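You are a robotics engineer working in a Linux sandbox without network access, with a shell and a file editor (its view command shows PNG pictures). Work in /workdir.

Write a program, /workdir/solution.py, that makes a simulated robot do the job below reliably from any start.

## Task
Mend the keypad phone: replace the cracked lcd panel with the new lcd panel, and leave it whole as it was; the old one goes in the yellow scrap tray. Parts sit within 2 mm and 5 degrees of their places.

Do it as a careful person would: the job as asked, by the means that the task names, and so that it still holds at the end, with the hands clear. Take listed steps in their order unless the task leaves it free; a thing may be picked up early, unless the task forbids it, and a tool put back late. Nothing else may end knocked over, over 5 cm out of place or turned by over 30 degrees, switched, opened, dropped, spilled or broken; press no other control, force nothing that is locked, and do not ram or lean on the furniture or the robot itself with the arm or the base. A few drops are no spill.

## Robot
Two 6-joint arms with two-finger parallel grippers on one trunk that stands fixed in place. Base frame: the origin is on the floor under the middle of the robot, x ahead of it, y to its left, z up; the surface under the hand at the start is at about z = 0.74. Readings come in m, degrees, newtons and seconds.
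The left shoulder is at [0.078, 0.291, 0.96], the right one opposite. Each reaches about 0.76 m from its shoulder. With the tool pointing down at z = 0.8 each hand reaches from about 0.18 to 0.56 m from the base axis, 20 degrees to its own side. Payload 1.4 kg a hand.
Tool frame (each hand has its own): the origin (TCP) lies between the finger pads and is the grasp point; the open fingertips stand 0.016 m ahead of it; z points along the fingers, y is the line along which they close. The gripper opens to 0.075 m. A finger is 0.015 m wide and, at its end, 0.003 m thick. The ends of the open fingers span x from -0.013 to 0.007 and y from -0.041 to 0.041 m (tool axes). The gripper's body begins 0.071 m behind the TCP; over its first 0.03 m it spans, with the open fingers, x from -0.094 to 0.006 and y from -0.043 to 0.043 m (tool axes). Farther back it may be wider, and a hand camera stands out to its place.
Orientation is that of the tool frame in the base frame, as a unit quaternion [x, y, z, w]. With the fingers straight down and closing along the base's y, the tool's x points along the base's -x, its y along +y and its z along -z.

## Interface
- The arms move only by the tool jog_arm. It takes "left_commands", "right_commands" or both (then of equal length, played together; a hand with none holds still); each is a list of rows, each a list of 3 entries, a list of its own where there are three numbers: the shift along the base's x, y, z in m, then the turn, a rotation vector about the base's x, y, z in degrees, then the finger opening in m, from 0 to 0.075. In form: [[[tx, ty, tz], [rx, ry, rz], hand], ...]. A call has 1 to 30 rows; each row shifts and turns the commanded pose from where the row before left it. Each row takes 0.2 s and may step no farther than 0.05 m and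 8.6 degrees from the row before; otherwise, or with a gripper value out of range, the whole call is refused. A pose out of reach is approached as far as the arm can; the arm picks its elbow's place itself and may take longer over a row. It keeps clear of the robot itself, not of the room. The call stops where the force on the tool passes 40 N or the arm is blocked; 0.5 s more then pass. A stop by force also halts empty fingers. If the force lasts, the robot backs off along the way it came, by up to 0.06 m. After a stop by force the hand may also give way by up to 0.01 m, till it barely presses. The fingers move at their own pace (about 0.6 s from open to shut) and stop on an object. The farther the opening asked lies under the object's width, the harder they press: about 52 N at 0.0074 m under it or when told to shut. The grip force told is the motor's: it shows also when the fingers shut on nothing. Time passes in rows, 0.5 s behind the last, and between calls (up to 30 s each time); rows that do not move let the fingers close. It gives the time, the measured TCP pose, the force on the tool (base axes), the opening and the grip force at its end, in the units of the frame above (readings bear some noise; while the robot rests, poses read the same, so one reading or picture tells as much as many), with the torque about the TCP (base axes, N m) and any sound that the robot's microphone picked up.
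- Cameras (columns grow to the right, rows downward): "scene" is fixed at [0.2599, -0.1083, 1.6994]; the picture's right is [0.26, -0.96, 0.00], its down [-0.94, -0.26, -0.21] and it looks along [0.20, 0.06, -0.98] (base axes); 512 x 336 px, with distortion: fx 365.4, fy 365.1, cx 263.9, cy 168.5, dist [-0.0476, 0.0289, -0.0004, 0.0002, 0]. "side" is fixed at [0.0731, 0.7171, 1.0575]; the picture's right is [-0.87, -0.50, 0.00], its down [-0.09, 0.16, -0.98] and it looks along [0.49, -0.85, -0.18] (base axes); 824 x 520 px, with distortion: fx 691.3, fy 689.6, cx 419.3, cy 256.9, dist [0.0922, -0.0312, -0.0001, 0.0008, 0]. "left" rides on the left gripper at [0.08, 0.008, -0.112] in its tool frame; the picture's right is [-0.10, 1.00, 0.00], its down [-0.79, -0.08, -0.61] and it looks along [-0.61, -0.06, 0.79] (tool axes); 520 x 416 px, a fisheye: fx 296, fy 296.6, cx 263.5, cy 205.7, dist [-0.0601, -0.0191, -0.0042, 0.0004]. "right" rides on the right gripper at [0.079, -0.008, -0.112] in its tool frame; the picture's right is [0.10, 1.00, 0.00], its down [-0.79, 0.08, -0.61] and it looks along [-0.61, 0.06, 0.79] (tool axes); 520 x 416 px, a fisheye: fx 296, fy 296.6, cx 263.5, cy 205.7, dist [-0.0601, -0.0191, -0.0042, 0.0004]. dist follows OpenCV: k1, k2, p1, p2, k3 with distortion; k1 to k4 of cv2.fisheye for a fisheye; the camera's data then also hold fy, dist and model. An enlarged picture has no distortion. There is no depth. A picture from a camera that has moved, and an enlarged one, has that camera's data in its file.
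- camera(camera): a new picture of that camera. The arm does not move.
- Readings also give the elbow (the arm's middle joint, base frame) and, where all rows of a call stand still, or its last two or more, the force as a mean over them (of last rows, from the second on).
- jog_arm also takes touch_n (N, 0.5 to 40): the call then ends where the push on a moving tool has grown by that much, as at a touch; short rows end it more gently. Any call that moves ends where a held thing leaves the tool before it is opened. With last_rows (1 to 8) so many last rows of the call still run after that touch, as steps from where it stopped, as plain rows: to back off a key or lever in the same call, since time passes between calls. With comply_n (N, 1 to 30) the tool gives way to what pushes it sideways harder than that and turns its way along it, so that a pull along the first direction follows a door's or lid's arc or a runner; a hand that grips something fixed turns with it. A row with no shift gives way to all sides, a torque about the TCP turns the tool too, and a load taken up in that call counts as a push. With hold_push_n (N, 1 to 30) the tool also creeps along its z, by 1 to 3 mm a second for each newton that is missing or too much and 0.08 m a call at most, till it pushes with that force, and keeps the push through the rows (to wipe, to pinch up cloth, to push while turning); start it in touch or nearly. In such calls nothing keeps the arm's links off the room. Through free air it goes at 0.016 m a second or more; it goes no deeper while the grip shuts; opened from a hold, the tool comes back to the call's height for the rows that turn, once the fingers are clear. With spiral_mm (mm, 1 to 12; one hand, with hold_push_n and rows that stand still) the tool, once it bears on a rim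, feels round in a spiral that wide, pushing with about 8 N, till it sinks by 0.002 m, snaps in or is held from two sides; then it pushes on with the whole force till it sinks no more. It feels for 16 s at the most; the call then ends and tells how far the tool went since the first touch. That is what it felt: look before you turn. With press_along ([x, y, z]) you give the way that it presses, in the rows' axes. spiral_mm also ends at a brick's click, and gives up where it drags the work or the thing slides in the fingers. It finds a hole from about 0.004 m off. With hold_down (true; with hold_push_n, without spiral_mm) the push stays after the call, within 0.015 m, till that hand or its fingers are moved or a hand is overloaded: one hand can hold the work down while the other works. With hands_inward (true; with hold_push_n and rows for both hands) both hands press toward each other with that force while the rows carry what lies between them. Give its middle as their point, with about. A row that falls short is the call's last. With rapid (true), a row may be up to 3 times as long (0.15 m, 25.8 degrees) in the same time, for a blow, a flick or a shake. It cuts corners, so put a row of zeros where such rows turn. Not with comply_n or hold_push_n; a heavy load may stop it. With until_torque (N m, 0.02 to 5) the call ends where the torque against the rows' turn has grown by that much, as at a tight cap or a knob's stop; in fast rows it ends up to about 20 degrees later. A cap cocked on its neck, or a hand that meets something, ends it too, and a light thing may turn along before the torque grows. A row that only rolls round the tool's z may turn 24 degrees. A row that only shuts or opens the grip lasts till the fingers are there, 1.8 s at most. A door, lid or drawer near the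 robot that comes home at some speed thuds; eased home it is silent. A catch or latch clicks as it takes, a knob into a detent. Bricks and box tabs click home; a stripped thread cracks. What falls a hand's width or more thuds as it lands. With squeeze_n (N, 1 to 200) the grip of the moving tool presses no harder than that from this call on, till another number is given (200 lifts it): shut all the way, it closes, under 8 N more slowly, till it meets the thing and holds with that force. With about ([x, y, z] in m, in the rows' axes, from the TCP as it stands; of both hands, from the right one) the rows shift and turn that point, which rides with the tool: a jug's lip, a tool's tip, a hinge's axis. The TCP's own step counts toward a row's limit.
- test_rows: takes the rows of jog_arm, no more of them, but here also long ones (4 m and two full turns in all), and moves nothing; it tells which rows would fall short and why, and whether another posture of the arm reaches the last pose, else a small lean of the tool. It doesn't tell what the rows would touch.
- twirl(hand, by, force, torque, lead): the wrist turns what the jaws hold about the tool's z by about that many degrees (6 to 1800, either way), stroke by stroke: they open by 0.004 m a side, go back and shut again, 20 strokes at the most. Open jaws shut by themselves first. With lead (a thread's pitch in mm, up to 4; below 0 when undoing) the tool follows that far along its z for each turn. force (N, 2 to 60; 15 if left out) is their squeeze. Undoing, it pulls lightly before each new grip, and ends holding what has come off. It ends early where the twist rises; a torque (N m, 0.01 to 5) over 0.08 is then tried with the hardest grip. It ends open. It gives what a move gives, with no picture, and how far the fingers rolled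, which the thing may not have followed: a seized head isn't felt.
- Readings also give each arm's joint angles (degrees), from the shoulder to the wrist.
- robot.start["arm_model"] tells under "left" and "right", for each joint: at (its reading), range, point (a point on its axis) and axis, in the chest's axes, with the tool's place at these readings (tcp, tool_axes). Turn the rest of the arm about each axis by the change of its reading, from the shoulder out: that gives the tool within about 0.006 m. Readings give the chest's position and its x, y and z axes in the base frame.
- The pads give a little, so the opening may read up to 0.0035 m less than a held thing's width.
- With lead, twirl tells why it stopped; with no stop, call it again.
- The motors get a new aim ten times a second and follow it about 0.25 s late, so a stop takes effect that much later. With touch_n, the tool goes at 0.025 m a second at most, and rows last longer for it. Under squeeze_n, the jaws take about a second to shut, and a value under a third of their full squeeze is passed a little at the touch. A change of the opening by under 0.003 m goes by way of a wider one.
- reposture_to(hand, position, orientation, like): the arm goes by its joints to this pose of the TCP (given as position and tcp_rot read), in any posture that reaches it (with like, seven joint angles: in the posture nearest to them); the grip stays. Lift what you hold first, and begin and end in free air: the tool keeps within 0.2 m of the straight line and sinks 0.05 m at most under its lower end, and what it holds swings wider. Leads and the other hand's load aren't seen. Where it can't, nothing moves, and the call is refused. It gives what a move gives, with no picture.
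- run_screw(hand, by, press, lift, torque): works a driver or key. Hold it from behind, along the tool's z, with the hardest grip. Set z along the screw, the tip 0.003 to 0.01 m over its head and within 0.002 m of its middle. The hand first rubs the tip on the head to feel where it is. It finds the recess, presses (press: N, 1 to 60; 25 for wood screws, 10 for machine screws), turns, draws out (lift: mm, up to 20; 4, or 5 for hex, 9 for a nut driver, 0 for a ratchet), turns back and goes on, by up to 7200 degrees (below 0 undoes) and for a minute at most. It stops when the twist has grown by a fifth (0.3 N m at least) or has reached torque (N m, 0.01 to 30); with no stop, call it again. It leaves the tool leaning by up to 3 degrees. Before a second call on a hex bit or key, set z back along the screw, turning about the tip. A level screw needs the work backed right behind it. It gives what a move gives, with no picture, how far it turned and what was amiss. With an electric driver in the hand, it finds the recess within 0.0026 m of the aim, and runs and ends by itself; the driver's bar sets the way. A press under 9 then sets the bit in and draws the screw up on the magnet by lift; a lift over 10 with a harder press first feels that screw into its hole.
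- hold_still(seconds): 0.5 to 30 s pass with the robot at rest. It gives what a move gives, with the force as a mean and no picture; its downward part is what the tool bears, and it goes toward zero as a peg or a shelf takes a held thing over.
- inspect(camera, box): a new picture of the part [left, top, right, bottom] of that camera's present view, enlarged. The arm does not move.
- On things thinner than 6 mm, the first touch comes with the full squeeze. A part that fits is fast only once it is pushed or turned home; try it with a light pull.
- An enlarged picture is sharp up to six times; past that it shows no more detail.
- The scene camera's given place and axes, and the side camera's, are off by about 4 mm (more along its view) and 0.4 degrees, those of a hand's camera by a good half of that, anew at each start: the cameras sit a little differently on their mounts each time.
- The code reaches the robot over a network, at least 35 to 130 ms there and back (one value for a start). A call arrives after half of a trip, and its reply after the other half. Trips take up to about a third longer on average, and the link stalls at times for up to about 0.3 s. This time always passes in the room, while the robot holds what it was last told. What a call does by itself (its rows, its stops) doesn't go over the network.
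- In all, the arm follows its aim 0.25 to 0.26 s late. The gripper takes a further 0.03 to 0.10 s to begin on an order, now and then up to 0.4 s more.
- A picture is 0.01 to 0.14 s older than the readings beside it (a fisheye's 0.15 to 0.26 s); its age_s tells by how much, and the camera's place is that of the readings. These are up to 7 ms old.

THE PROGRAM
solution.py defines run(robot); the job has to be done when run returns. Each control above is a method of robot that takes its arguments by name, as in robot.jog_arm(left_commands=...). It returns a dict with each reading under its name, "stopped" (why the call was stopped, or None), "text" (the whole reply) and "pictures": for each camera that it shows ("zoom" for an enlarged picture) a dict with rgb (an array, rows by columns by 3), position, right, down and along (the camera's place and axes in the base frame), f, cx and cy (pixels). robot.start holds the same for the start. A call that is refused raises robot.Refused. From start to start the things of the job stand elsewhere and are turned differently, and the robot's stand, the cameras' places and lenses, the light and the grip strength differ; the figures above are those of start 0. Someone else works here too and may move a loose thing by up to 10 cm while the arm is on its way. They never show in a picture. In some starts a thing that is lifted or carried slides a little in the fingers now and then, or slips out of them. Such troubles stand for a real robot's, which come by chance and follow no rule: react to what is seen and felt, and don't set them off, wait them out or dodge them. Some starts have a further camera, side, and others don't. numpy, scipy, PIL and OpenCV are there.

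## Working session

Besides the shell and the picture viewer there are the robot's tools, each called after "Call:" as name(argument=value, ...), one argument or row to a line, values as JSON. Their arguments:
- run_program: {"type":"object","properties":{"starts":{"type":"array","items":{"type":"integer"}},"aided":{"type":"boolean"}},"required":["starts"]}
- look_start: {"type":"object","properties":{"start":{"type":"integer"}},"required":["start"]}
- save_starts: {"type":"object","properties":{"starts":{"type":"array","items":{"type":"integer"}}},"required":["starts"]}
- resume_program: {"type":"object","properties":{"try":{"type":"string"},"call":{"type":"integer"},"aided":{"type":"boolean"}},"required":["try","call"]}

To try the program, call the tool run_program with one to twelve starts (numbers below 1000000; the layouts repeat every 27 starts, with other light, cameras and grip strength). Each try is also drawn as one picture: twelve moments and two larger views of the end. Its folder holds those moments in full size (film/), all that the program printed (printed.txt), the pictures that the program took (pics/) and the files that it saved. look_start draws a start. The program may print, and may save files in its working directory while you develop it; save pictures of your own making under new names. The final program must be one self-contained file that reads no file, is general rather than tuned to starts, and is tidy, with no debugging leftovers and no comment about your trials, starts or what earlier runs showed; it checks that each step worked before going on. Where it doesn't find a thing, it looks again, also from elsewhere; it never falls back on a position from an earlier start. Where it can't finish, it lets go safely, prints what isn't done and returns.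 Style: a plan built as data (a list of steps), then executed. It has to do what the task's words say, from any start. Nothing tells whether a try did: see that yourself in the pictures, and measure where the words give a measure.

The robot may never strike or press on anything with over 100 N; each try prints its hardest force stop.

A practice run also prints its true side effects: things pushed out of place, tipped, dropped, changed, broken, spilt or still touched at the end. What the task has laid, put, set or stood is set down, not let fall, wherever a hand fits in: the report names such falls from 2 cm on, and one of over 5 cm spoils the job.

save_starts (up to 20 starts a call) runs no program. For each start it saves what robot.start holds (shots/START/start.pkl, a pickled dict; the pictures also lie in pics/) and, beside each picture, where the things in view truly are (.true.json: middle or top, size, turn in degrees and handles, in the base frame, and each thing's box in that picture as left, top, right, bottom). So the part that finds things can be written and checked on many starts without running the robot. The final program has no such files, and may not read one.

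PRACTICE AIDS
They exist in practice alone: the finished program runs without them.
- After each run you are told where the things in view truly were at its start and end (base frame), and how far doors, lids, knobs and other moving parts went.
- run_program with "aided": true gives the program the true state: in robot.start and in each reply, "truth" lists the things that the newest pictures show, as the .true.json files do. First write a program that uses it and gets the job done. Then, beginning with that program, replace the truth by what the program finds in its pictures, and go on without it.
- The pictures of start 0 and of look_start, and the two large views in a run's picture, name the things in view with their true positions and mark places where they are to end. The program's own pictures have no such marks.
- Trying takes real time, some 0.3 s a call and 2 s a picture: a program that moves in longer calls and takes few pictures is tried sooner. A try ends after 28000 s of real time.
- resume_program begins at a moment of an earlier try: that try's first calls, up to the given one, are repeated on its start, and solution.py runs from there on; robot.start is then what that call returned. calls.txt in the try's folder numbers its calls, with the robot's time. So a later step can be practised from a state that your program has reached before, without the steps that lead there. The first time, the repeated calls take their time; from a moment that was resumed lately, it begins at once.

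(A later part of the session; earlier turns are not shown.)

```bash
cd /workdir && sed -n 900,1300p solution.py
```

```text
COVER = Part("cover", (48, 114, 5.55), [("dark pale", (3, 3), (0, -19)), ("red", (24, 57), MIDDLE), ("bench dark", (40, 73), MIDDLE)], COVER_SHAPE,
             seat=shift(z=34), tint=("red", 0.5), in_phone=Hold(2, 27, first=(0, 0, -6)), grips=OVER_PHONE,
             loose_grips=ANY_WAY + OFF_CENTRE, lead=shift(z=2.5), pushes=wiggle(4, 2.5, 1) + PRESS)
HOUSING = replace(COVER, name="rear housing", size=(48, 114, 11.2), shape=HOUSING_SHAPE, seat=shift(z=27), tint=("grey pale", 0.68),
                  riders=(("battery", BATTERY),), pattern=[("white", (16, 22), (0, 22)), ("grey", (24, 57), MIDDLE), ("bench", (40, 73), MIDDLE)])
BOARD = Part("board", (42.4, 108.8, 3), [("pale dark red orange", (16, 14), (0, 29)), ("pale dark red orange", (11, 9), (0, -38)),
                                         ("green", (21, 54), MIDDLE), ("bench dark pale", (28, 61), MIDDLE)], BOARD_SHAPE,
             seat=shift(z=28.5), tint=("green", 0.2), squeeze=22, give=1.4, in_phone=Hold(-1.2, 18, 2.4, 3.6), spare=10,
             grips=((270, 0, -2), (270, 5, -5), (270, 10, -8), (270, 14, -8)), loose_grips=ANY_WAY, lead=shift(z=3),
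             riders=(("loudspeaker", LOUDSPEAKER), ("camera module", CAMERA_MODULE)), pushes=wiggle(2, 2.5, 1) + ((0, 0, -3, 0),))
FLEX = ("orange red", (9, 5), (0, 17))
ROUND_PANEL = ("bench dark yellow", (23, 28), MIDDLE), ("bench yellow", (42, 48), MIDDLE)
NEW_PANEL = Part("new panel", (35, 46, 3.1), [("green", (4, 4), (0, -10.5)), FLEX, ("pale", (17.5, 23), MIDDLE), *ROUND_PANEL],
                 PANEL_SHAPE + GREEN_DOT, seat=shift(0, -23.88, 25.45), tint=("orange red yellow", 0.03), play=0.6, give=1.0, in_phone=Hold(0, 9, 5),
                 grips=((270, 5), (270, 9), (270, 13), (270, 17)),
                 loose_grips=tuple((azimuth, lean) for lean in (0, -15, -25, -35, -42) for azimuth in (270, 90, 180, 0)),
                 lead=shift(1.7, 1.7, 2.0) @ spin(2.3, -2.2, 0),
                 pushes=tuple((-1.5 * side, -side, -down, roll) for side, down, roll in (
                     (1, 1, 0), (1.5, 1, 0), (2, 1, 0), (2.5, 1, 0), (2.5, 1, 0), (2.5, 2.5, 0), (2.5, 3.5, 0.8), (2.5, 3.5, 1.5), (2.5, 3.5, 0),
                     (2.5, 4.5, -0.8), (2.5, 4.5, -1.5), (2.5, 4.5, 0), (2.5, 5.5, 0.8), (2.5, 5.5, 1.5), (2.5, 5.5, 0), (2.5, 6, -1.5), (2.5, 6, 0))))
OLD_PANEL = replace(NEW_PANEL, name="cracked panel", shape=PANEL_SHAPE,
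                    pattern=[FLEX, ("pale orange", (4, 4), (0, -10.5)), ("pale orange", (17.5, 23), MIDDLE), *ROUND_PANEL])
PANELS = (OLD_PANEL, NEW_PANEL)
PARTS = (*PANELS, BOARD, HOUSING, COVER)

# ---------------------------------------------------------------- the job

FREE_Z = BENCH_Z + 105
CARRY_Z = BENCH_Z + 49
HEADROOM = 16
PINCH = 9  # how far under a part's width the fingers are told to go
WHOLE_PHONE = HOLDER + COVER.shape.at(COVER.seat)
HELD_DOUBT = (0.5, 1, 0.4, 3, 1.5, 1)
RIDER_DOUBT = (0.3, 0.3, 0.2, 0.2, 0.2, 0.2)
SYNC_DOUBT = (10, 10, 10, 0.25, 0.3, 0.3)


def apart(first, second):
    return np.linalg.norm((first - second)[:2, 3])


def best_of(options, merit, enough):
    """The first option whose merit is enough, or else the best."""
    rated = []
    for option in options:
        rated.append((merit(option), option))
        if rated[-1][0] >= enough:
            break
    return max(rated, key=lambda each: each[0])[1]


def is_new(picture, pose):
    """Whether the panel at that pose bears the green dot, which may be pale with glare."""
    dot, face = (np.median(np.log1p(picture.sample(picture.project(rim.at(pose).points)[None])[0]) @ (-1, 1, 0))
                 for rim in (circle(0, -10.5, 3, 3), rectangle((-12, 12), (-20, 6), 3)))
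    return dot - face > 0.06


def on_bench(pose):
    return shift(z=BENCH_Z - pose[2, 3]) @ level(pose)


def tumbled(part, pose):
    """Poses round the given one, turned, tipped and raised, in which a fallen part may lie."""
    tips = [spin(*angles) for angles in ((0, 0), (0, 12), (0, -12), (0, 28), (0, -28), (0, 42), (0, -42), (10, 0), (-10, 0))]
    return [guess @ shift(z=-part.corners(tip)[:, 2].min()) @ tip for guess in about(on_bench(pose), (0, -8, 8, -16, 16), (0, 9, 19, 29)) for tip in tips]


@dataclass
class Load:
    arm: Arm
    part: Part
    grip: tuple
    held: np.ndarray  # the part's pose in the tip's frame

    @property
    def pose(self):
        return self.arm.tip @ self.held

    def tip_for(self, pose):
        return pose @ inverse(self.held)


class Job:
    def __init__(self, robot):
        self.robot = robot
        self.arms = [Arm(robot, side) for side in ("left", "right")]
        self.scene = Picture(robot.start["pictures"]["scene"])
        self.poses, self.parked = {}, set()
        self.astray = {}  # the parts that fell or that the fingers missed, and about where
        self.bare = self.strange = None  # the cells where the bench is free, and those where something may stand tall
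        self.misses = []  # (thing, pose) where a look did not show it; each makes the next search less choosy
        self.balks = []  # (part, pose, arm, grip) of the picks that failed since the last good one
        self.in_place = {}  # for each small loose part, whether the last look showed it in its place
        self.load = None

    # ------------------------------------------------------------ moving about

    def heights(self, but=None):
        """How high things stand over the bench, cell by cell."""
        heights = np.where(self.strange, 70.0, 6.0 * ~self.bare)
        for thing, pose in self.poses.items():
            heights[under(thing.corners(pose, 6 if isinstance(thing, Part) else 12))] = 0
        for thing, pose in self.poses.items():
            for box in thing.shape.boxes if thing is not but else ():
                points = carry(pose, corners(*box))
                heights = np.maximum(heights, under(points) * (points[:, 2].max() - BENCH_Z))
        return heights

    def travel(self, arm, goal):
        """Takes the hand to goal: high up when it is empty, and no higher than it must with a load."""
        for other in self.arms:
            if other is not arm:
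                self.park(other)
        self.parked.discard(arm.side)
        if not self.load:
            return arm.go(arm.raised(arm.tip, FREE_Z), arm.raised(goal, FREE_Z), arm.raised(goal, 0), pace=35)
        poses, heights, lifts = [arm.tip, *(pose for pose, _ in arm.way(arm.tip, arm.joints, goal, 12))], self.heights(), []
        for pose in poses:
            reach = self.load.part.corners(pose @ self.load.held, (22, 16))
            lowest = min(self.load.part.corners(pose @ self.load.held)[:, 2].min(), pose[2, 3])
            lifts.append(min(heights[under(reach)].max(initial=0) + HEADROOM + BENCH_Z, CARRY_Z) - lowest + pose[2, 3])
        arm.go(*(arm.raised(shift(z=max(lifts[max(i - 1, 0):i + 2]) - pose[2, 3]) @ pose, 0) for i, pose in enumerate(poses)), arm.raised(goal, 0), pace=14)

    def park(self, arm):
        """Takes the hand out of the scene camera's view of the bench."""
        def clearance(tip):
            sight = tip[:3, 3] + (0, 0, 190) - self.scene.pose[:3, 3]
            return np.linalg.norm(self.scene.pose[:3, 3] + sight * (BENCH_Z - self.scene.pose[2, 3]) / sight[2] - GRID.mean((0, 1)))

        if arm.side not in self.parked:
            places = (pointing(arm.shoulder * (1, 1, 0) + turn((0, 0, swing)) @ (210, 0, BENCH_Z + 200), 180 + swing, 0)
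                      for swing in np.sign(arm.shoulder[1]) * np.array((50, 70, 90)))
            arm.go(arm.raised(arm.tip, FREE_Z), best_of(places, clearance, 400), pace=40)
            self.parked.add(arm.side)

    def look_out(self, arm, place):
        """Brings the hand to where its camera has a clear view of that place."""
        toward = arm.bearing(place) + 180
        self.travel(arm, pointing((*place[:2], BENCH_Z + 130) + turn((0, 0, toward)) @ (80, 0, 0), toward, -20))

    # ------------------------------------------------------------ looking

    def scene_zoom(self, points, margin=0):
        return Picture(self.robot.inspect(camera="scene", box=self.scene.box_round(points, margin))["pictures"]["zoom"])

    def outlooks(self):
        """Views of the bench, first the scene camera's and then the hands': (pictures, what hides, how to enlarge)."""
        for arm in self.arms:
            self.park(arm)
        yield [self.scene_zoom(corners((x, y, BENCH_Z), (x + 270, y + 350, BENCH_Z))) for x in (180, 450) for y in (-270, 80)], (), self.scene_zoom
        for arm, (ahead, inward) in itertools.product(self.arms, ((480, 200), (330, 280), (330, 50), (520, 0))):
            self.look_out(arm, arm.shoulder + (ahead, -inward * np.sign(arm.shoulder[1]), 0))
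            yield [arm.look()], arm.blocks(), arm.look

    def search(self, *things):
        """Finds things anywhere on the bench."""
        things = [thing for thing in things if thing not in self.poses]
        for pictures, blocks, enlarge in self.outlooks() if things else ():
            if not blocks:
                colours = TopView(pictures).colours
                self.bare = cv2.medianBlur(colours["bench"].astype(np.uint8), 7) > 0
                self.strange = cv2.medianBlur((colours["bench"] | colours["dark"] | colours["pale"]).astype(np.uint8), 7) == 0
            for thing in things:
                view = TopView(pictures, thing.size[2], blocks)
                own = [patch for patch in thing.pattern if patch[1][0] <= thing.size[0] / 2]
                lost_at = self.astray.get(thing)
                spots = view.spots(thing.pattern) if lost_at is None else view.spots(own, lost_at, 120) + view.spots(thing.pattern, lost_at, 220)
                self.pick_out(thing, spots, enlarge, blocks)
            things = [thing for thing in things if thing not in self.poses]
            if not things:
                return
        if things:
            self.misses += [(thing, np.eye(4)) for thing in things]
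            self.poses.update({thing: self.seat_of(thing) for thing in things if isinstance(thing, Part) and PHONE in self.poses})
            raise Trouble("did not find the " + ", the ".join(thing.name for thing in things))

    def pick_out(self, thing, spots, enlarge, blocks):
        """Of the spots where its colours show, takes the one that has the thing's outline too."""
        misses = [pose for missed, pose in self.misses if missed is thing]
        best = 0.7 - 0.03 * len(misses)
        for score, pose in spots:
            if score < 0.4 or best > 0.82:
                continue
            if thing is not TRAY:
                picture = enlarge(thing.corners(pose), 10)
                shape, tipped = (WHOLE_PHONE, 4 if blocks else 0.4) if thing is PHONE else (thing.shape, 10)
                fit = locate(picture, shape, about(pose, (0, -6, 6, -13, 13, -20, 20)), 14, blocks, (30, 30, 15, tipped, tipped, 15), keep=6)
                score = (score + min(fit.share, 1.9 * fit.count / len(shape.outline.points))) / 2
                pose = fit.pose if tilt(fit.pose) > 20 and fit.share > 0.85 else level(fit.pose)
                aloft, sight = thing.corners(pose)[:, 2].min() - BENCH_Z, picture.pose[:3, 3] - pose[:3, 3]
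                if aloft < 16 or thing is PHONE:
                    pose = shift(*-sight * aloft / sight[2]) @ pose
                score *= thing not in PANELS or is_new(picture, fit.pose) == (thing is NEW_PANEL)
            score -= 0.1 * sum(apart(pose, miss) < 15 for miss in misses)
            if score > best:
                best, self.poses[thing] = score, pose

    def seat_of(self, part):
        return self.poses[PHONE] @ part.seat

    def at_phone(self, part):
        return isinstance(part, Part) and part in self.poses and apart(self.poses[part], self.seat_of(part)) < 15

    def blocks(self, arm):
        """What hides the bench from the hand's camera."""
        return arm.blocks() + (self.load.part.shape.blocks(self.load.pose) if self.load else [])

    def look_at_phone(self, arm, span, shape=None):
        """A picture of the phone, by which the arm's readings are corrected."""
        holder = self.poses[PHONE]
        picture = arm.look(PHONE.corners(holder), 1.3 * span)
        inside = [part for part in PARTS if self.at_phone(part)]
        shape = shape or (HOLDER if set(inside) - set(PANELS) else HOLDER + OPEN_FRONT)
        shape = shape.behind(part.shape.at(shift(*carry(inverse(holder), self.poses[part][:3, 3]))) for part in inside)
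        fit = locate(picture, shape, [holder], span, self.blocks(arm), LOOSE if span > 20 else SYNC_DOUBT)
        if fit.share < 0.8:
            bent = [arm.tip @ inverse(arm.actual(arm.joints + WRIST * angle)[0]) @ holder for angle in (0, -4, 4, -8, 8)]
            wide = locate(picture, shape, [guess for pose in bent for guess in about(pose, (0, -4, 4), (0, -8, 8))], 35, self.blocks(arm), keep=12, enough=0.8)
            fit = max(fit, wide, key=lambda each: each.count)
        tip = arm.tip
        if fit.share < 0.6:
            raise Trouble(f"the {arm.side} hand's camera does not make out the holder")
        arm.is_really_at(holder @ inverse(fit.pose) @ tip)
        picture.pose = arm.tip @ arm.mount
        return picture

    def see(self, arm, part, span=6):
        """Measures a thing that lies about where it is thought to be."""
        pose = self.poses[part]
        if self.at_phone(part):
            picture = self.look_at_phone(arm, span)
            if part.size[1] < 60:
                picture = arm.look(part.corners(pose), 20)
            fit = max((refit(picture, part.shape, guess, self.blocks(arm), (3, 3, 1, 2, 1, 3), 8) for guess in (self.seat_of(part), pose)),
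                      key=lambda each: each.share)
        elif part is TRAY:
            picture = arm.look(part.corners(pose), 2 * span)
            fit = cover_patch(picture, "yellow", part.shape.outline.points, pose, span)
        else:
            picture = arm.look(part.corners(pose), 2 * span)
            guesses = about(pose, (0, -7, 7), (0, 7)) if span > 8 else [pose]
            fit = locate(picture, part.shape, guesses, span, self.blocks(arm), (30, 30, 8, 5, 5, 15), keep=6)
        if part is not TRAY and fit.share < 0.72:
            wide = arm.look(part.corners(pose, 30))
            found = locate(wide, part.shape, tumbled(part, pose), 30, self.blocks(arm), keep=16)
            if found.share > fit.share:
                picture, fit = wide, found
        mistaken = part in PANELS and not self.at_phone(part) and is_new(picture, fit.pose) != (part is NEW_PANEL)
        if fit.share < 0.85 if part is TRAY else fit.share < 0.68 or mistaken or not part.shows(picture, fit.pose, self.blocks(arm)):
            self.misses.append((part, self.poses.pop(part)))
            raise Trouble(f"the {part.name} is not where it was")
        self.poses[part] = fit.pose
        for name, outline in getattr(part, "riders", ()):
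            self.in_place[name] = track(picture, Shape(outline), fit.pose, (5, 3, 2), self.blocks(arm), RIDER_DOUBT).share > 0.5

    def see_load(self):
        """Measures how the part sits in the fingers."""
        arm, part, pose = self.load.arm, self.load.part, self.load.pose
        if arm.width < part.width(self.load.grip) - 5:
            raise Trouble(f"the {part.name} has left the fingers")
        picture = arm.look(part.corners(pose), 16)
        fit = refit(picture, part.shape, pose, arm.blocks(), HELD_DOUBT, 12)
        if fit.share < 0.55:
            raise Trouble(f"the {part.name} does not sit right in the fingers")
        self.load.held = inverse(arm.tip) @ fit.pose

    # ------------------------------------------------------------ choosing hand, grip and place

    def free_spot(self, part, wish):
        """The pose nearest to wish, and turned like it, where the bench has room for the part and the fingers."""
        taken = ~self.bare
        for thing, pose in self.poses.items():
            if thing is not part:
                taken = taken | under(thing.corners(pose))
        middle = np.array(taken.shape) // 2
        kernel = under(part.corners(frame(GRID[tuple(middle)], wish[:3, :3]), (22, 12)))
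        kernel = kernel[middle[0] - 50:middle[0] + 51, middle[1] - 50:middle[1] + 51].astype(np.float32)
        clash = kernel.sum() - cv2.filter2D((~taken).astype(np.float32), -1, kernel, borderType=cv2.BORDER_CONSTANT)
        return frame(GRID.reshape(-1, 3)[(np.linalg.norm(GRID - wish[:3, 3], axis=2) + 3 * clash).argmin()], wish[:3, :3])

    @staticmethod
    def facing(arm, place, grip):
        """The level pose at place in which that grip leaves the wrist unrolled."""
        return frame(place, turn((0, 0, arm.bearing(place) + 180 - grip[0])))

    def nearest_arm(self, pose):
        return min(self.arms, key=lambda arm: apart(pose, frame(arm.shoulder)))

    @property
    def between_arms(self):
        middle = (self.arms[0].shoulder + self.arms[1].shoulder) * (0.5, 0.5, 0) + (290, 0, BENCH_Z)
        return middle + np.array([(0, 0, 0), (45, -50, 0), (45, 50, 0), (0, -90, 0), (0, 90, 0)])

    def aside(self, part, arm, grip):
        """Where to lay a part down: the big ones side by side next to the holder, the one that comes off last the nearest."""
        holder, heights = self.poses[PHONE], self.heights(part)
        wishes = [self.facing(arm, place, grip) for place in self.between_arms]
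        if part not in PANELS:
            inward = (self.arms[0].shoulder - holder[:3, 3]) * (1, 1, 0)
            across = 80 + 72 * (BOARD, HOUSING, COVER).index(part)
            spot = self.free_spot(part, shift(*inward * across / max(abs(inward @ holder[:3, 0]), 300)) @ holder)
            wishes.insert(0, spot @ spin(z=min(0, self.arms[0].bearing(spot[:3, 3]) - self.arms[0].bearing(holder[:3, 3]))))
        return best_of((self.free_spot(part, wish) for wish in wishes), lambda spot: self.room(arm, spot @ grip_pose(grip), heights), -1)

    def in_tray(self, arm, grip, most=12):
        """Where to lay a panel in the tray; it is tipped, by up to most, where that spares the arm a stretch."""
        tray = self.poses[TRAY]
        toward = carry(inverse(tray), arm.shoulder) * (1, 1, 0)
        place = carry(tray, toward / np.linalg.norm(toward) * (7, 15, 0) + (0, 0, TRAY_FLOOR))
        for lean in range(0, min(most, 54 + grip[1]) + 1, 6):
            axis = turn((0, 0, arm.bearing(place))) @ (0, -lean, 0)
            goal = moved(self.facing(arm, place, grip), np.r_[0, 0, 23 * np.sin(np.radians(lean)), axis])
            if arm.posture(goal @ grip_pose(grip, 30))[1] > 8 - lean / 2:
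                break
        return goal

    @staticmethod
    def room(arm, tip, heights):
        """How well the arm manages that pose: the joints' margin up to 2, less if the hand comes near the trunk or its camera near something on the bench."""
        camera, heel = carry(tip, np.array([arm.mount[:3, 3], (-94, 0, -100)]))
        margin = min(arm.posture(shift(z=20) @ tip)[1], (min(camera[0], heel[0]) - arm.shoulder[0] - 140) / 4, 2)
        near = (np.linalg.norm(GRID[..., :2] - camera[:2], axis=2) < 50) & (BENCH_Z + heights + 25 > camera[2])
        return margin - min(0.02 * near.sum(), 6)

    @staticmethod
    def clash(tip, shut, opening, heights):
        """How deep the fingers at that pose would go into things while they close from opening to shut."""
        hull = carry(tip, finger_hull(shut, opening))
        return max(0, (BENCH_Z + heights[cells_of(hull)] - hull[:, 2])[heights[cells_of(hull)] > 0].max(initial=0) - 2)

    def hold(self, part, pose, arm, grip, spare=None):
        """How to come to a part that lies at pose.

        The shoulder lowers the fingers on a slant, so they are aimed to straddle the part as they pass its top edges.
        Where the part leans along that slant, the lower finger is brought close to its foot before it is set down."""
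        if part not in self.astray and apart(pose, self.seat_of(part)) < 15:
            return part.in_phone
        spare = spare or (7 if part in self.astray else part.spare)
        square = pose @ grip_pose((grip[0], 0, *grip[2:]))
        (_, sine, cosine), (_, sideways, inward) = -square[2, :3], arm.fall(square)
        if square[2, 3] - abs(sine) * part.width(grip) / 2 > BENCH_Z + 4:
            return Hold(-0.3, spare, first=(0, 0, -part.edge - 3))
        if sine * sideways > 0.28:
            low = np.sign(sine)
            return Hold(6 * abs(sine) / cosine, 16, 2, aside=-4 * low, first=(0, 3 * low, -9))
        drop = part.edge * cosine - abs(sine) * (spare / 2 + 3)
        return Hold(part.edge - drop * inward, spare, max(8, drop + 2.5 / inward), aside=drop * sideways)

    def crowding(self, part, pose, arm, grip, heights, spare=None):
        """How deep the fingers would go into other things."""
        hold, width = self.hold(part, pose, arm, grip, spare), part.width(grip)
        tip = pose @ hold.pose(grip)
        return 0 if hold is part.in_phone else max(
            self.clash(tip @ shift(*-height * arm.fall(tip)), width, width + hold.spare + 4, heights) for height in (0, hold.hover))

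    def balked(self, part, pose):
        """The hands and grips that have failed on the part lying there."""
        return [(arm, grip) for thing, place, arm, grip in self.balks if thing is part and apart(place, pose) < 6]

    def best_way(self, part, pose, grips, goal_of):
        """(merit, arm, grip) for a move of the part from pose; the merit is below zero where it strains the arm."""
        ways, heights = [], self.heights(part)
        for arm, (rank, grip) in itertools.product(self.arms, enumerate(grips)):
            margin = self.room(arm, pose @ grip_pose(grip), heights)
            if margin > -12:
                margin = min(margin, self.room(arm, goal_of(arm, grip) @ grip_pose(grip), heights))
                margin -= min(0.8 * self.crowding(part, pose, arm, grip, heights), 8)
            ways.append((margin - 0.05 * rank - 0.7 * self.balked(part, pose).count((arm, grip)), arm, grip))
        return max(ways, key=lambda way: way[0])

    def fetch(self, part, goal_of, for_phone=False):
        """Takes the part with a hand and a grip that reach goal_of(arm, grip), if need be by way of a place between the arms."""
        self.search(part)
        self.draw_nearer(part)
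        grips = part.grips if for_phone else part.loose_grips + part.grips
        first_grips = part.grips if self.at_phone(part) else part.loose_grips + part.grips
        merit, arm, grip = self.best_way(part, self.poses[part], [grip for grip in grips if grip in first_grips], goal_of)

        def relays():
            for place, azimuth in itertools.product(self.between_arms[:3], (180, 210, 150, 240, 120)):
                stop = self.free_spot(part, frame(place, turn((0, 0, azimuth - part.grips[0][0]))))
                yield stop, self.best_way(part, self.poses[part], first_grips, lambda *_: stop), self.best_way(part, stop, grips, goal_of)

        if merit < -1.5:
            stop, first, second = best_of(relays(), lambda relay: min(relay[1][0], relay[2][0]), 0)
            if min(first[0], second[0]) > merit + 1:
                self.pick(part, *first[1:])
                self.set_down(stop)
                merit, arm, grip = second
        if merit < -12:
            self.misses.append((part, self.poses.pop(part)))
            raise Trouble(f"no hand can take the {part.name} where it has to go")
        self.pick(part, arm, grip)

    # ------------------------------------------------------------ handling

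    def come_down(self, part, arm, goal, within):
        """Lowers the open fingers to goal, in short steps where something tall is near the part."""
        half = arm.opening / 2 + 16
        tallest = self.heights(part)[under(carry(goal, corners((-20, -half, 0), (16, half, 0))))].max()
```

```bash
cd /workdir && sed -n 1300,1700p solution.py
```

```text
        tallest = self.heights(part)[under(carry(goal, corners((-20, -half, 0), (16, half, 0))))].max()
        top = np.clip(BENCH_Z + tallest + 10 - goal[2, 3], 12, 32)
        arm.go(shift(z=top) @ goal, pace=10)
        for height in (*np.arange(top, 12, -8), 0):
            arm.settle(shift(z=height) @ goal, 2 * within)

    def line_up(self, part, arm, in_part, hover, within):
        """Looks and corrects till the tip is hover over its place at the part."""
        for look in range(8):
            self.see(arm, part)
            goal = arm.over(self.poses[part] @ in_part, hover)
            if (np.abs(arm.off(goal)[0]) < (1.3 + 0.03 * look ** 2) * within).all():
                return
            arm.settle(goal, within)
            if np.abs(arm.off(goal)[0][:3]).max() > 4:
                break
        raise Trouble(f"the fingers do not get beside the {part.name}")

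    def land_beside(self, part, arm, hold, grip):
        """Sets the fingertips down; whether a look shows them beside the part, and the part undisturbed."""
        before = self.poses[part]
        if hold.snug:
            arm.grip(part.width(grip) + hold.snug)
            if arm.width > arm.opening + 1:
                return False
        arm.land(hold.hover, 5)
        self.see(arm, part)
        error = arm.off(self.poses[part] @ hold.pose(grip))[0]
        return error[2] < 2.4 and np.abs(gap(self.poses[part], before)[3:5]).max() < 4

    def pick(self, part, arm, grip):
        hold, width = self.hold(part, self.poses[part], arm, grip), part.width(grip)
        arm.opening = width + hold.spare
        self.balks.append((part, self.poses[part], arm, grip))
        self.travel(arm, shift(z=40) @ self.poses[part] @ hold.pose(grip))
        self.see(arm, part, 16 if self.at_phone(part) else 25)
        hold = self.hold(part, self.poses[part], arm, grip)
        arm.opening, in_part = width + hold.spare, hold.pose(grip)
        goal, within = self.poses[part] @ in_part, np.array((2.0, min(1.3, (hold.snug or hold.spare) / 6), 1.0, 0.8, 1.5, 1.3))
        self.balks[-1] = (part, self.poses[part], arm, grip)
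        if self.room(arm, goal, self.heights(part)) < -14:
            raise Trouble(f"the {part.name} lies badly for that grip")
        self.astray[part] = self.poses[part]
        self.come_down(part, arm, arm.over(goal, hold.hover) @ shift(*hold.first), within)
        for _ in range(3):
            self.line_up(part, arm, in_part, hold.hover, within)
            if not hold.hover or self.land_beside(part, arm, hold, grip):
                arm.grip(width - PINCH, squeeze_n=part.squeeze)
                too_high = arm.off(self.poses[part] @ in_part)[0][2]
                if -2 < arm.width + part.give - width < 1.1 and (hold.hover or -1.2 < too_high < 2.2):
                    break
            arm.ease()
            arm.grip(width + hold.spare)
            arm.rise((hold.hover or 5) + 2, 3)
        else:
            raise Trouble(f"the fingers missed the {part.name}")
        held = inverse(arm.tip) @ self.poses[part]
        held[1, 3] = 0
        self.load, self.balks = Load(arm, part, grip, held), []
        for each in self.arms:
            each.heard = ""
        del self.poses[part], self.astray[part]
        arm.rise(20)
        self.see_load()

    def let_go(self, spare):
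        arm = self.load.arm
        self.poses[self.load.part], self.load = self.load.pose, None
        arm.grip(arm.width + spare)
        arm.rise(30, 6)

    def set_down(self, pose):
        arm, part = self.load.arm, self.load.part
        self.travel(arm, arm.over(self.load.tip_for(pose), 22))
        self.see_load()
        goal = self.load.tip_for(pose)
        arm.settle(arm.over(goal, 8), (4, 4, 2.5, 1.5, 1.5, 4))
        if apart(arm.tip, goal) > 25:
            raise Trouble(f"the {arm.side} hand does not get to where the {part.name} is to lie")
        arm.land(arm.tip[2, 3] - goal[2, 3], beyond=20)
        arm.ease()
        self.let_go(10)
        self.poses[part] = on_bench(self.poses[part])

    def lay_aside(self):
        arm, part = self.load.arm, self.load.part
        self.set_down(self.aside(part, arm, self.load.grip))
        self.see(arm, part, 12)

    def misplacement(self, part, pose):
        """How far a part's corners lie beside its seat, along the holder's x and y, and how high each of them lies over it."""
        errors = part.corners(inverse(self.poses[PHONE]) @ pose) - part.corners(part.seat)
        return np.abs(errors[:, :2]).max(0), errors[:, 2]

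    def seated(self, part):
        """Whether a look shows the part down in its seat."""
        if not self.at_phone(part):
            return False
        _, arm, grip = self.best_way(part, self.seat_of(part), part.grips, lambda *_: self.seat_of(part))
        view = shift(z=30) @ self.seat_of(part) @ grip_pose(grip)
        if np.linalg.norm(gap(view, arm.tip)) > 20:
            self.travel(arm, view)
        self.see(arm, part, 12)
        return self.is_down(part)

    def is_down(self, part):
        beside, heights = self.misplacement(part, self.poses[part])
        return max(*beside, *heights) < (2.0 if self.has_caught else 1.3)

    @property
    def has_caught(self):
        """Whether, since the last pick, catches were heard to take more often than to let go."""
        return sum(arm.heard.count("snap") - arm.heard.count("pop") for arm in self.arms) > 0

    def bring_home(self, effort):
        """One try at putting the held part into its seat; effort scales the pushes along the holder's x and y, and grows where they fall short."""
        arm, part = self.load.arm, self.load.part
        touch = self.seat_of(part) @ part.lead
        within = np.array((0.6, 0.6, 1.0, 0.6, 0.6, 0.4))
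        self.see_load()
        held = self.load.held
        for _ in range(6):
            self.look_at_phone(arm, 6)
            goal = arm.over(touch @ inverse(held), 3)
            if self.has_caught or (np.abs(arm.off(goal, held[:3, 3])[0]) < 1.3 * within).all():
                break
            arm.settle(goal, within, held[:3, 3], tries=7)
        arm.land(3, 2)
        arm.bear([(*self.poses[PHONE][:3, :3] @ (*effort * (x, y), z), roll) for x, y, z, roll in part.pushes])
        if self.has_caught:
            return True
        unloaded = arm.errors
        try:
            self.see_load()
            self.look_at_phone(arm, 6)
            beside, heights = self.misplacement(part, self.load.pose)
        finally:
            arm.assume(unloaded)
        effort[beside.argmax()] += 0.5
        return beside.max() < part.play and heights.mean() < 1.3

    # ------------------------------------------------------------ after a mishap

    def regain(self):
        if any(arm.stopped for arm in self.arms):
            for arm in self.arms:
                arm.regain()

    def free_hands(self):
        """What is still held is set down on the bench, and the hands come up."""
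        if self.load:
            arm, part = self.load.arm, self.load.part
            self.astray[part] = self.load.pose
            arm.grip(part.width(self.load.grip) - PINCH)
            if arm.width > part.width(self.load.grip) - 5:
                arm.rise(12)
                self.set_down(self.aside(part, arm, self.load.grip))
            self.load = None
        for arm in self.arms:
            if arm.side not in self.parked:
                arm.grip(min(max(arm.width + 8, 40), 75))
                arm.go(arm.raised(arm.tip, CARRY_Z), pace=8)

    def withdraw(self):
        """Ends the work early. A part that cannot be taken to a free spot is set down where it is."""
        def lower():
            if self.load:
                self.load.arm.land(0, beyond=120)
                self.load.arm.ease()
                self.let_go(10)

        for action in (self.free_hands, self.free_hands, lower, self.finish):
            try:
                self.regain()
                action()
            except Exception as trouble:
                print(f"drawing back: {trouble}")

    def shove(self, part):
        """Pushes a part that the fingers cannot get round along the bench; a push off its middle makes it veer."""
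        pose, heights, plans = on_bench(self.poses[part]), self.heights(part), []
        for side, veer in itertools.product((0, 90, 180, 270), (0, -1, 1)):
            behind = spin(z=side) @ shift(-part.width((side + 90, 0)) / 2 - 13, -0.28 * veer * part.width((side, 0)))
            end = pose @ spin(z=side) @ shift(42, 12 * veer) @ spin(z=10 * veer - side)
            way = (pose @ spin(z=side + 10 * veer))[:3, 0]
            rammed = np.minimum(heights, 16)[under(part.corners(end, 3)) & ~under(part.corners(pose, 3))].mean()
            crowding = min(self.crowding(part, end, self.nearest_arm(end), grip, heights) for grip in part.loose_grips[:4])
            clutter = np.minimum(heights, 16)[under(part.corners(end, 10))].mean()
            for arm, roll in itertools.product(self.arms, (0, -90, 90)):
                start = behind @ grip_pose((roll, 0))
                merit = self.room(arm, pose @ start, heights) - self.clash(pose @ start, 0, 4, heights)
                plans.append((merit - 3 * rammed - 0.5 * min(crowding, 8) - 2 * clutter, arm, start, way, end))
        merit, arm, start, way, self.astray[part] = max(plans, key=lambda plan: plan[0])
        arm.opening = 30
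        self.travel(arm, shift(z=40) @ pose @ start)
        self.see(arm, part, 16)
        start, arm.opening = on_bench(self.poses.pop(part)) @ start, 2
        arm.go(shift(z=20) @ start, pace=10)
        arm.settle(arm.over(start, 12), (2, 2, 3, 2, 2, 5))
        arm.land(12, 1.5, beyond=12)
        arm.go(shift(z=-4) @ arm.tip, shift(*way * 60 - (0, 0, 4)) @ arm.tip, pace=4)
        arm.go(shift(*(0, 0, 15) - way * 10) @ arm.tip, pace=4)

    def draw_nearer(self, part):
        """If a panel lies too far off to be gripped squarely, pinches it askew and slides it toward a shoulder."""
        pose, heights, plans = on_bench(self.poses[part]), self.heights(part), []
        arm = self.nearest_arm(pose)
        if part not in PANELS or self.at_phone(part) or max(arm.posture(pose @ grip_pose(grip, 10))[1] for grip in part.loose_grips) > -2:
            return
        toward = arm.bearing(pose[:3, 3]) + 180
        square = 90 * round((toward - heading(pose)) / 90)
        for skew, veer, lean in itertools.product((0, -12, 12, -24, 24), (0, -20, 20, -40, 40), (-36, -42, -47)):
            in_part, way = spin(z=square + skew) @ shift(-4) @ grip_pose((0, lean)), turn((0, 0, toward + veer)) @ (65, 0, 0)
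            swept = under(np.r_[part.corners(pose, 10), part.corners(shift(*way) @ pose, 16)])
            merit = min(self.room(arm, shift(*way * share) @ pose @ in_part, heights) for share in (0, 0.5, 1))
            merit -= self.clash(pose @ in_part, 35, 68, heights) + 3 * np.minimum(heights, 16)[swept].mean()
            plans.append((merit - abs(skew) / 10 - abs(veer) / 100, in_part, way))
        merit, in_part, way = max(plans, key=lambda plan: plan[0])
        arm.opening = 64
        self.travel(arm, shift(z=30) @ pose @ in_part)
        self.see(arm, part, 25)
        start = on_bench(self.poses.pop(part)) @ in_part
        arm.go(shift(z=20) @ start, pace=10)
        arm.settle(arm.over(start, 12), (2, 3, 3, 1.5, 3, 4))
        arm.land(12, 3, beyond=16)
        arm.grip(20, squeeze_n=10)
        arm.go(shift(z=-3) @ arm.tip, shift(*way - (0, 0, 3)) @ arm.tip, pace=4)
        arm.land(0, 2, beyond=16)
        arm.ease()
        arm.grip(64)
        arm.rise(25)
        self.search(part)

    def tidy(self, part):
        """Sees to it that a part lies in its seat, or flat on the bench with room for the fingers."""
        def best_way():
            return self.best_way(part, self.poses[part], part.grips + part.loose_grips, lambda *_: self.poses[part])

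        for _ in range(4):
            self.search(TRAY, part)
            if part is OLD_PANEL and self.scrapped(part):
                return
            self.draw_nearer(part)
            _, arm, grip = best_way()
            arm.opening = 75
            self.travel(arm, shift(z=45) @ level(self.poses[part]) @ grip_pose(grip))
            self.see(arm, part, 20)
            pose, (_, arm, grip) = self.poses[part], best_way()
            crowding, later = (self.crowding(part, pose, arm, grip, self.heights(part), spare) for spare in (None, part.spare))
            flat = tilt(pose) < 4 and pose[2, 3] < BENCH_Z + 4 and len(self.balked(part, pose)) < 2
            if self.at_phone(part) and self.is_down(part) or flat and later < 1 and grip in part.grips + ANY_WAY:
                return
            if crowding < 1 and len(self.balked(part, pose)) < 2 or part.corners(pose)[:, 2].min() > BENCH_Z + 9:
                self.pick(part, arm, grip)
                return self.lay_aside()
            self.shove(part)
        self.search(part)

    def recover(self):
        self.regain()
        self.free_hands()
        for part in PARTS:
            if part in self.astray:
                self.tidy(part)
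                self.astray.pop(part, None)

    # ------------------------------------------------------------ the plan's steps

    def prepare(self):
        for arm in self.arms:
            self.park(arm)
            if not arm.find_fingers():
                raise Trouble(f"the {arm.side} hand's camera does not make out the fingers")
        self.search(PHONE, TRAY, NEW_PANEL)
        for part in (COVER, HOUSING, BOARD, OLD_PANEL):
            self.poses[part] = self.seat_of(part)
        for arm in self.arms[::-1]:
            self.look_out(arm, self.poses[PHONE][:3, 3])
            self.look_at_phone(arm, 30, WHOLE_PHONE)

    def set_aside(self, part):
        self.search(part)
        if self.at_phone(part):
            self.fetch(part, lambda arm, grip: self.aside(part, arm, grip))
            self.lay_aside()
        if part is COVER and self.poses[part][2, 3] > BENCH_Z + 4.5:
            self.snap_on(part)
            raise Trouble(f"the {HOUSING.name} came off with the {part.name}")

    def scrap(self, part):
        self.search(TRAY, part)
        if not self.scrapped(part):
            self.fetch(part, self.in_tray)
            arm, grip = self.load.arm, self.load.grip
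            self.travel(arm, shift(z=CARRY_Z - BENCH_Z) @ self.load.tip_for(self.in_tray(arm, grip)))
            self.see(arm, TRAY, 20)
            self.set_down(self.in_tray(arm, grip, 24))
            del self.poses[TRAY], self.poses[part]
            self.search(TRAY, part)
        if not self.scrapped(part):
            raise Trouble(f"the {part.name} does not lie in the tray")

    def scrapped(self, part):
        return (np.abs(carry(inverse(self.poses[TRAY]), self.poses[part][:3, 3])[:2]) < (29, 39)).all()

    def fit(self, part):
        self.search(part)
        if self.seated(part):
            return
        seat = self.seat_of(part)
        self.fetch(part, lambda *_: seat, for_phone=True)
        arm = self.load.arm
        if carry(inverse(self.load.pose), arm.tip[:3, 3])[2] < -1.8:
            raise Trouble(f"the {part.name} sits too deep in the fingers")
        self.travel(arm, shift(z=20) @ self.load.tip_for(seat))
        effort = np.ones(2)
        for _ in range(4):
            if self.bring_home(effort):
                break
            arm.go(shift(z=10) @ arm.tip, pace=3)
        else:
            raise Trouble(f"the {part.name} does not go into its seat")
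        self.let_go(6 if part is NEW_PANEL else 14)
        self.poses[part] = seat
        if not self.seated(part):
            raise Trouble(f"the {part.name} is not down in its seat")

    def snap_on(self, part):
        """Fits a part with catches; as long as they are not heard to hold, presses on it with the shut fingers."""
        self.fit(part)
        _, arm, grip = self.best_way(part, self.seat_of(part), part.grips, lambda *_: self.seat_of(part))
        for along in (6, -30, 30):
            if self.has_caught:
                return
            goal = self.seat_of(part) @ grip_pose((*grip, along), part.size[2])
            arm.opening = 4
            arm.go(shift(z=15) @ goal, pace=8)
            arm.settle(arm.over(goal, 5), (3, 3, 1.5, 2, 2, 5))
            arm.land(5)
            arm.bear(PRESS)
            arm.opening = 60
            arm.rise(25)
            if not self.seated(part):
                raise Trouble(f"the {part.name} does not stay shut")

    def finish(self):
        for arm in self.arms:
            self.park(arm)


PLAN = (("find the phone, the scrap tray and the new panel", Job.prepare),
        ("take off the cover", Job.set_aside, COVER),
        ("take off the rear housing", Job.set_aside, HOUSING),
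        ("take out the board", Job.set_aside, BOARD),
        ("put the cracked panel in the scrap tray", Job.scrap, OLD_PANEL),
        ("fit the new panel", Job.fit, NEW_PANEL),
        ("put the board back", Job.fit, BOARD),
        ("snap the rear housing on", Job.snap_on, HOUSING),
        ("snap the cover on", Job.snap_on, COVER),
        ("draw the hands clear", Job.finish))
TRIES = 7


def carry_out(job, title, action, *things):
    for attempt in range(TRIES):
        try:
            if attempt:
                job.recover()
            action(job, *things)
            return True
        except Exception as trouble:
            print(f"{title}: {trouble}")
    return False


def run(robot):
    job = Job(robot)
    for number, step in enumerate(PLAN):
        if not carry_out(job, *step):
            job.withdraw()
            print("Not done:", "; ".join(title for title, *_ in PLAN[number:]))
            break
    else:
        print("The new panel is in, the phone is shut and the cracked panel lies in the scrap tray.")
    for name, in_place in job.in_place.items():
        if not in_place:
            print(f"Not done: the {name} was not seen in its place.")
```

```bash
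cd /workdir && cp solution.py v/final_081.py && md5sum solution.py
```

```text
ae495d64e0d25d7a670c3f4eb48ae717  solution.py
```

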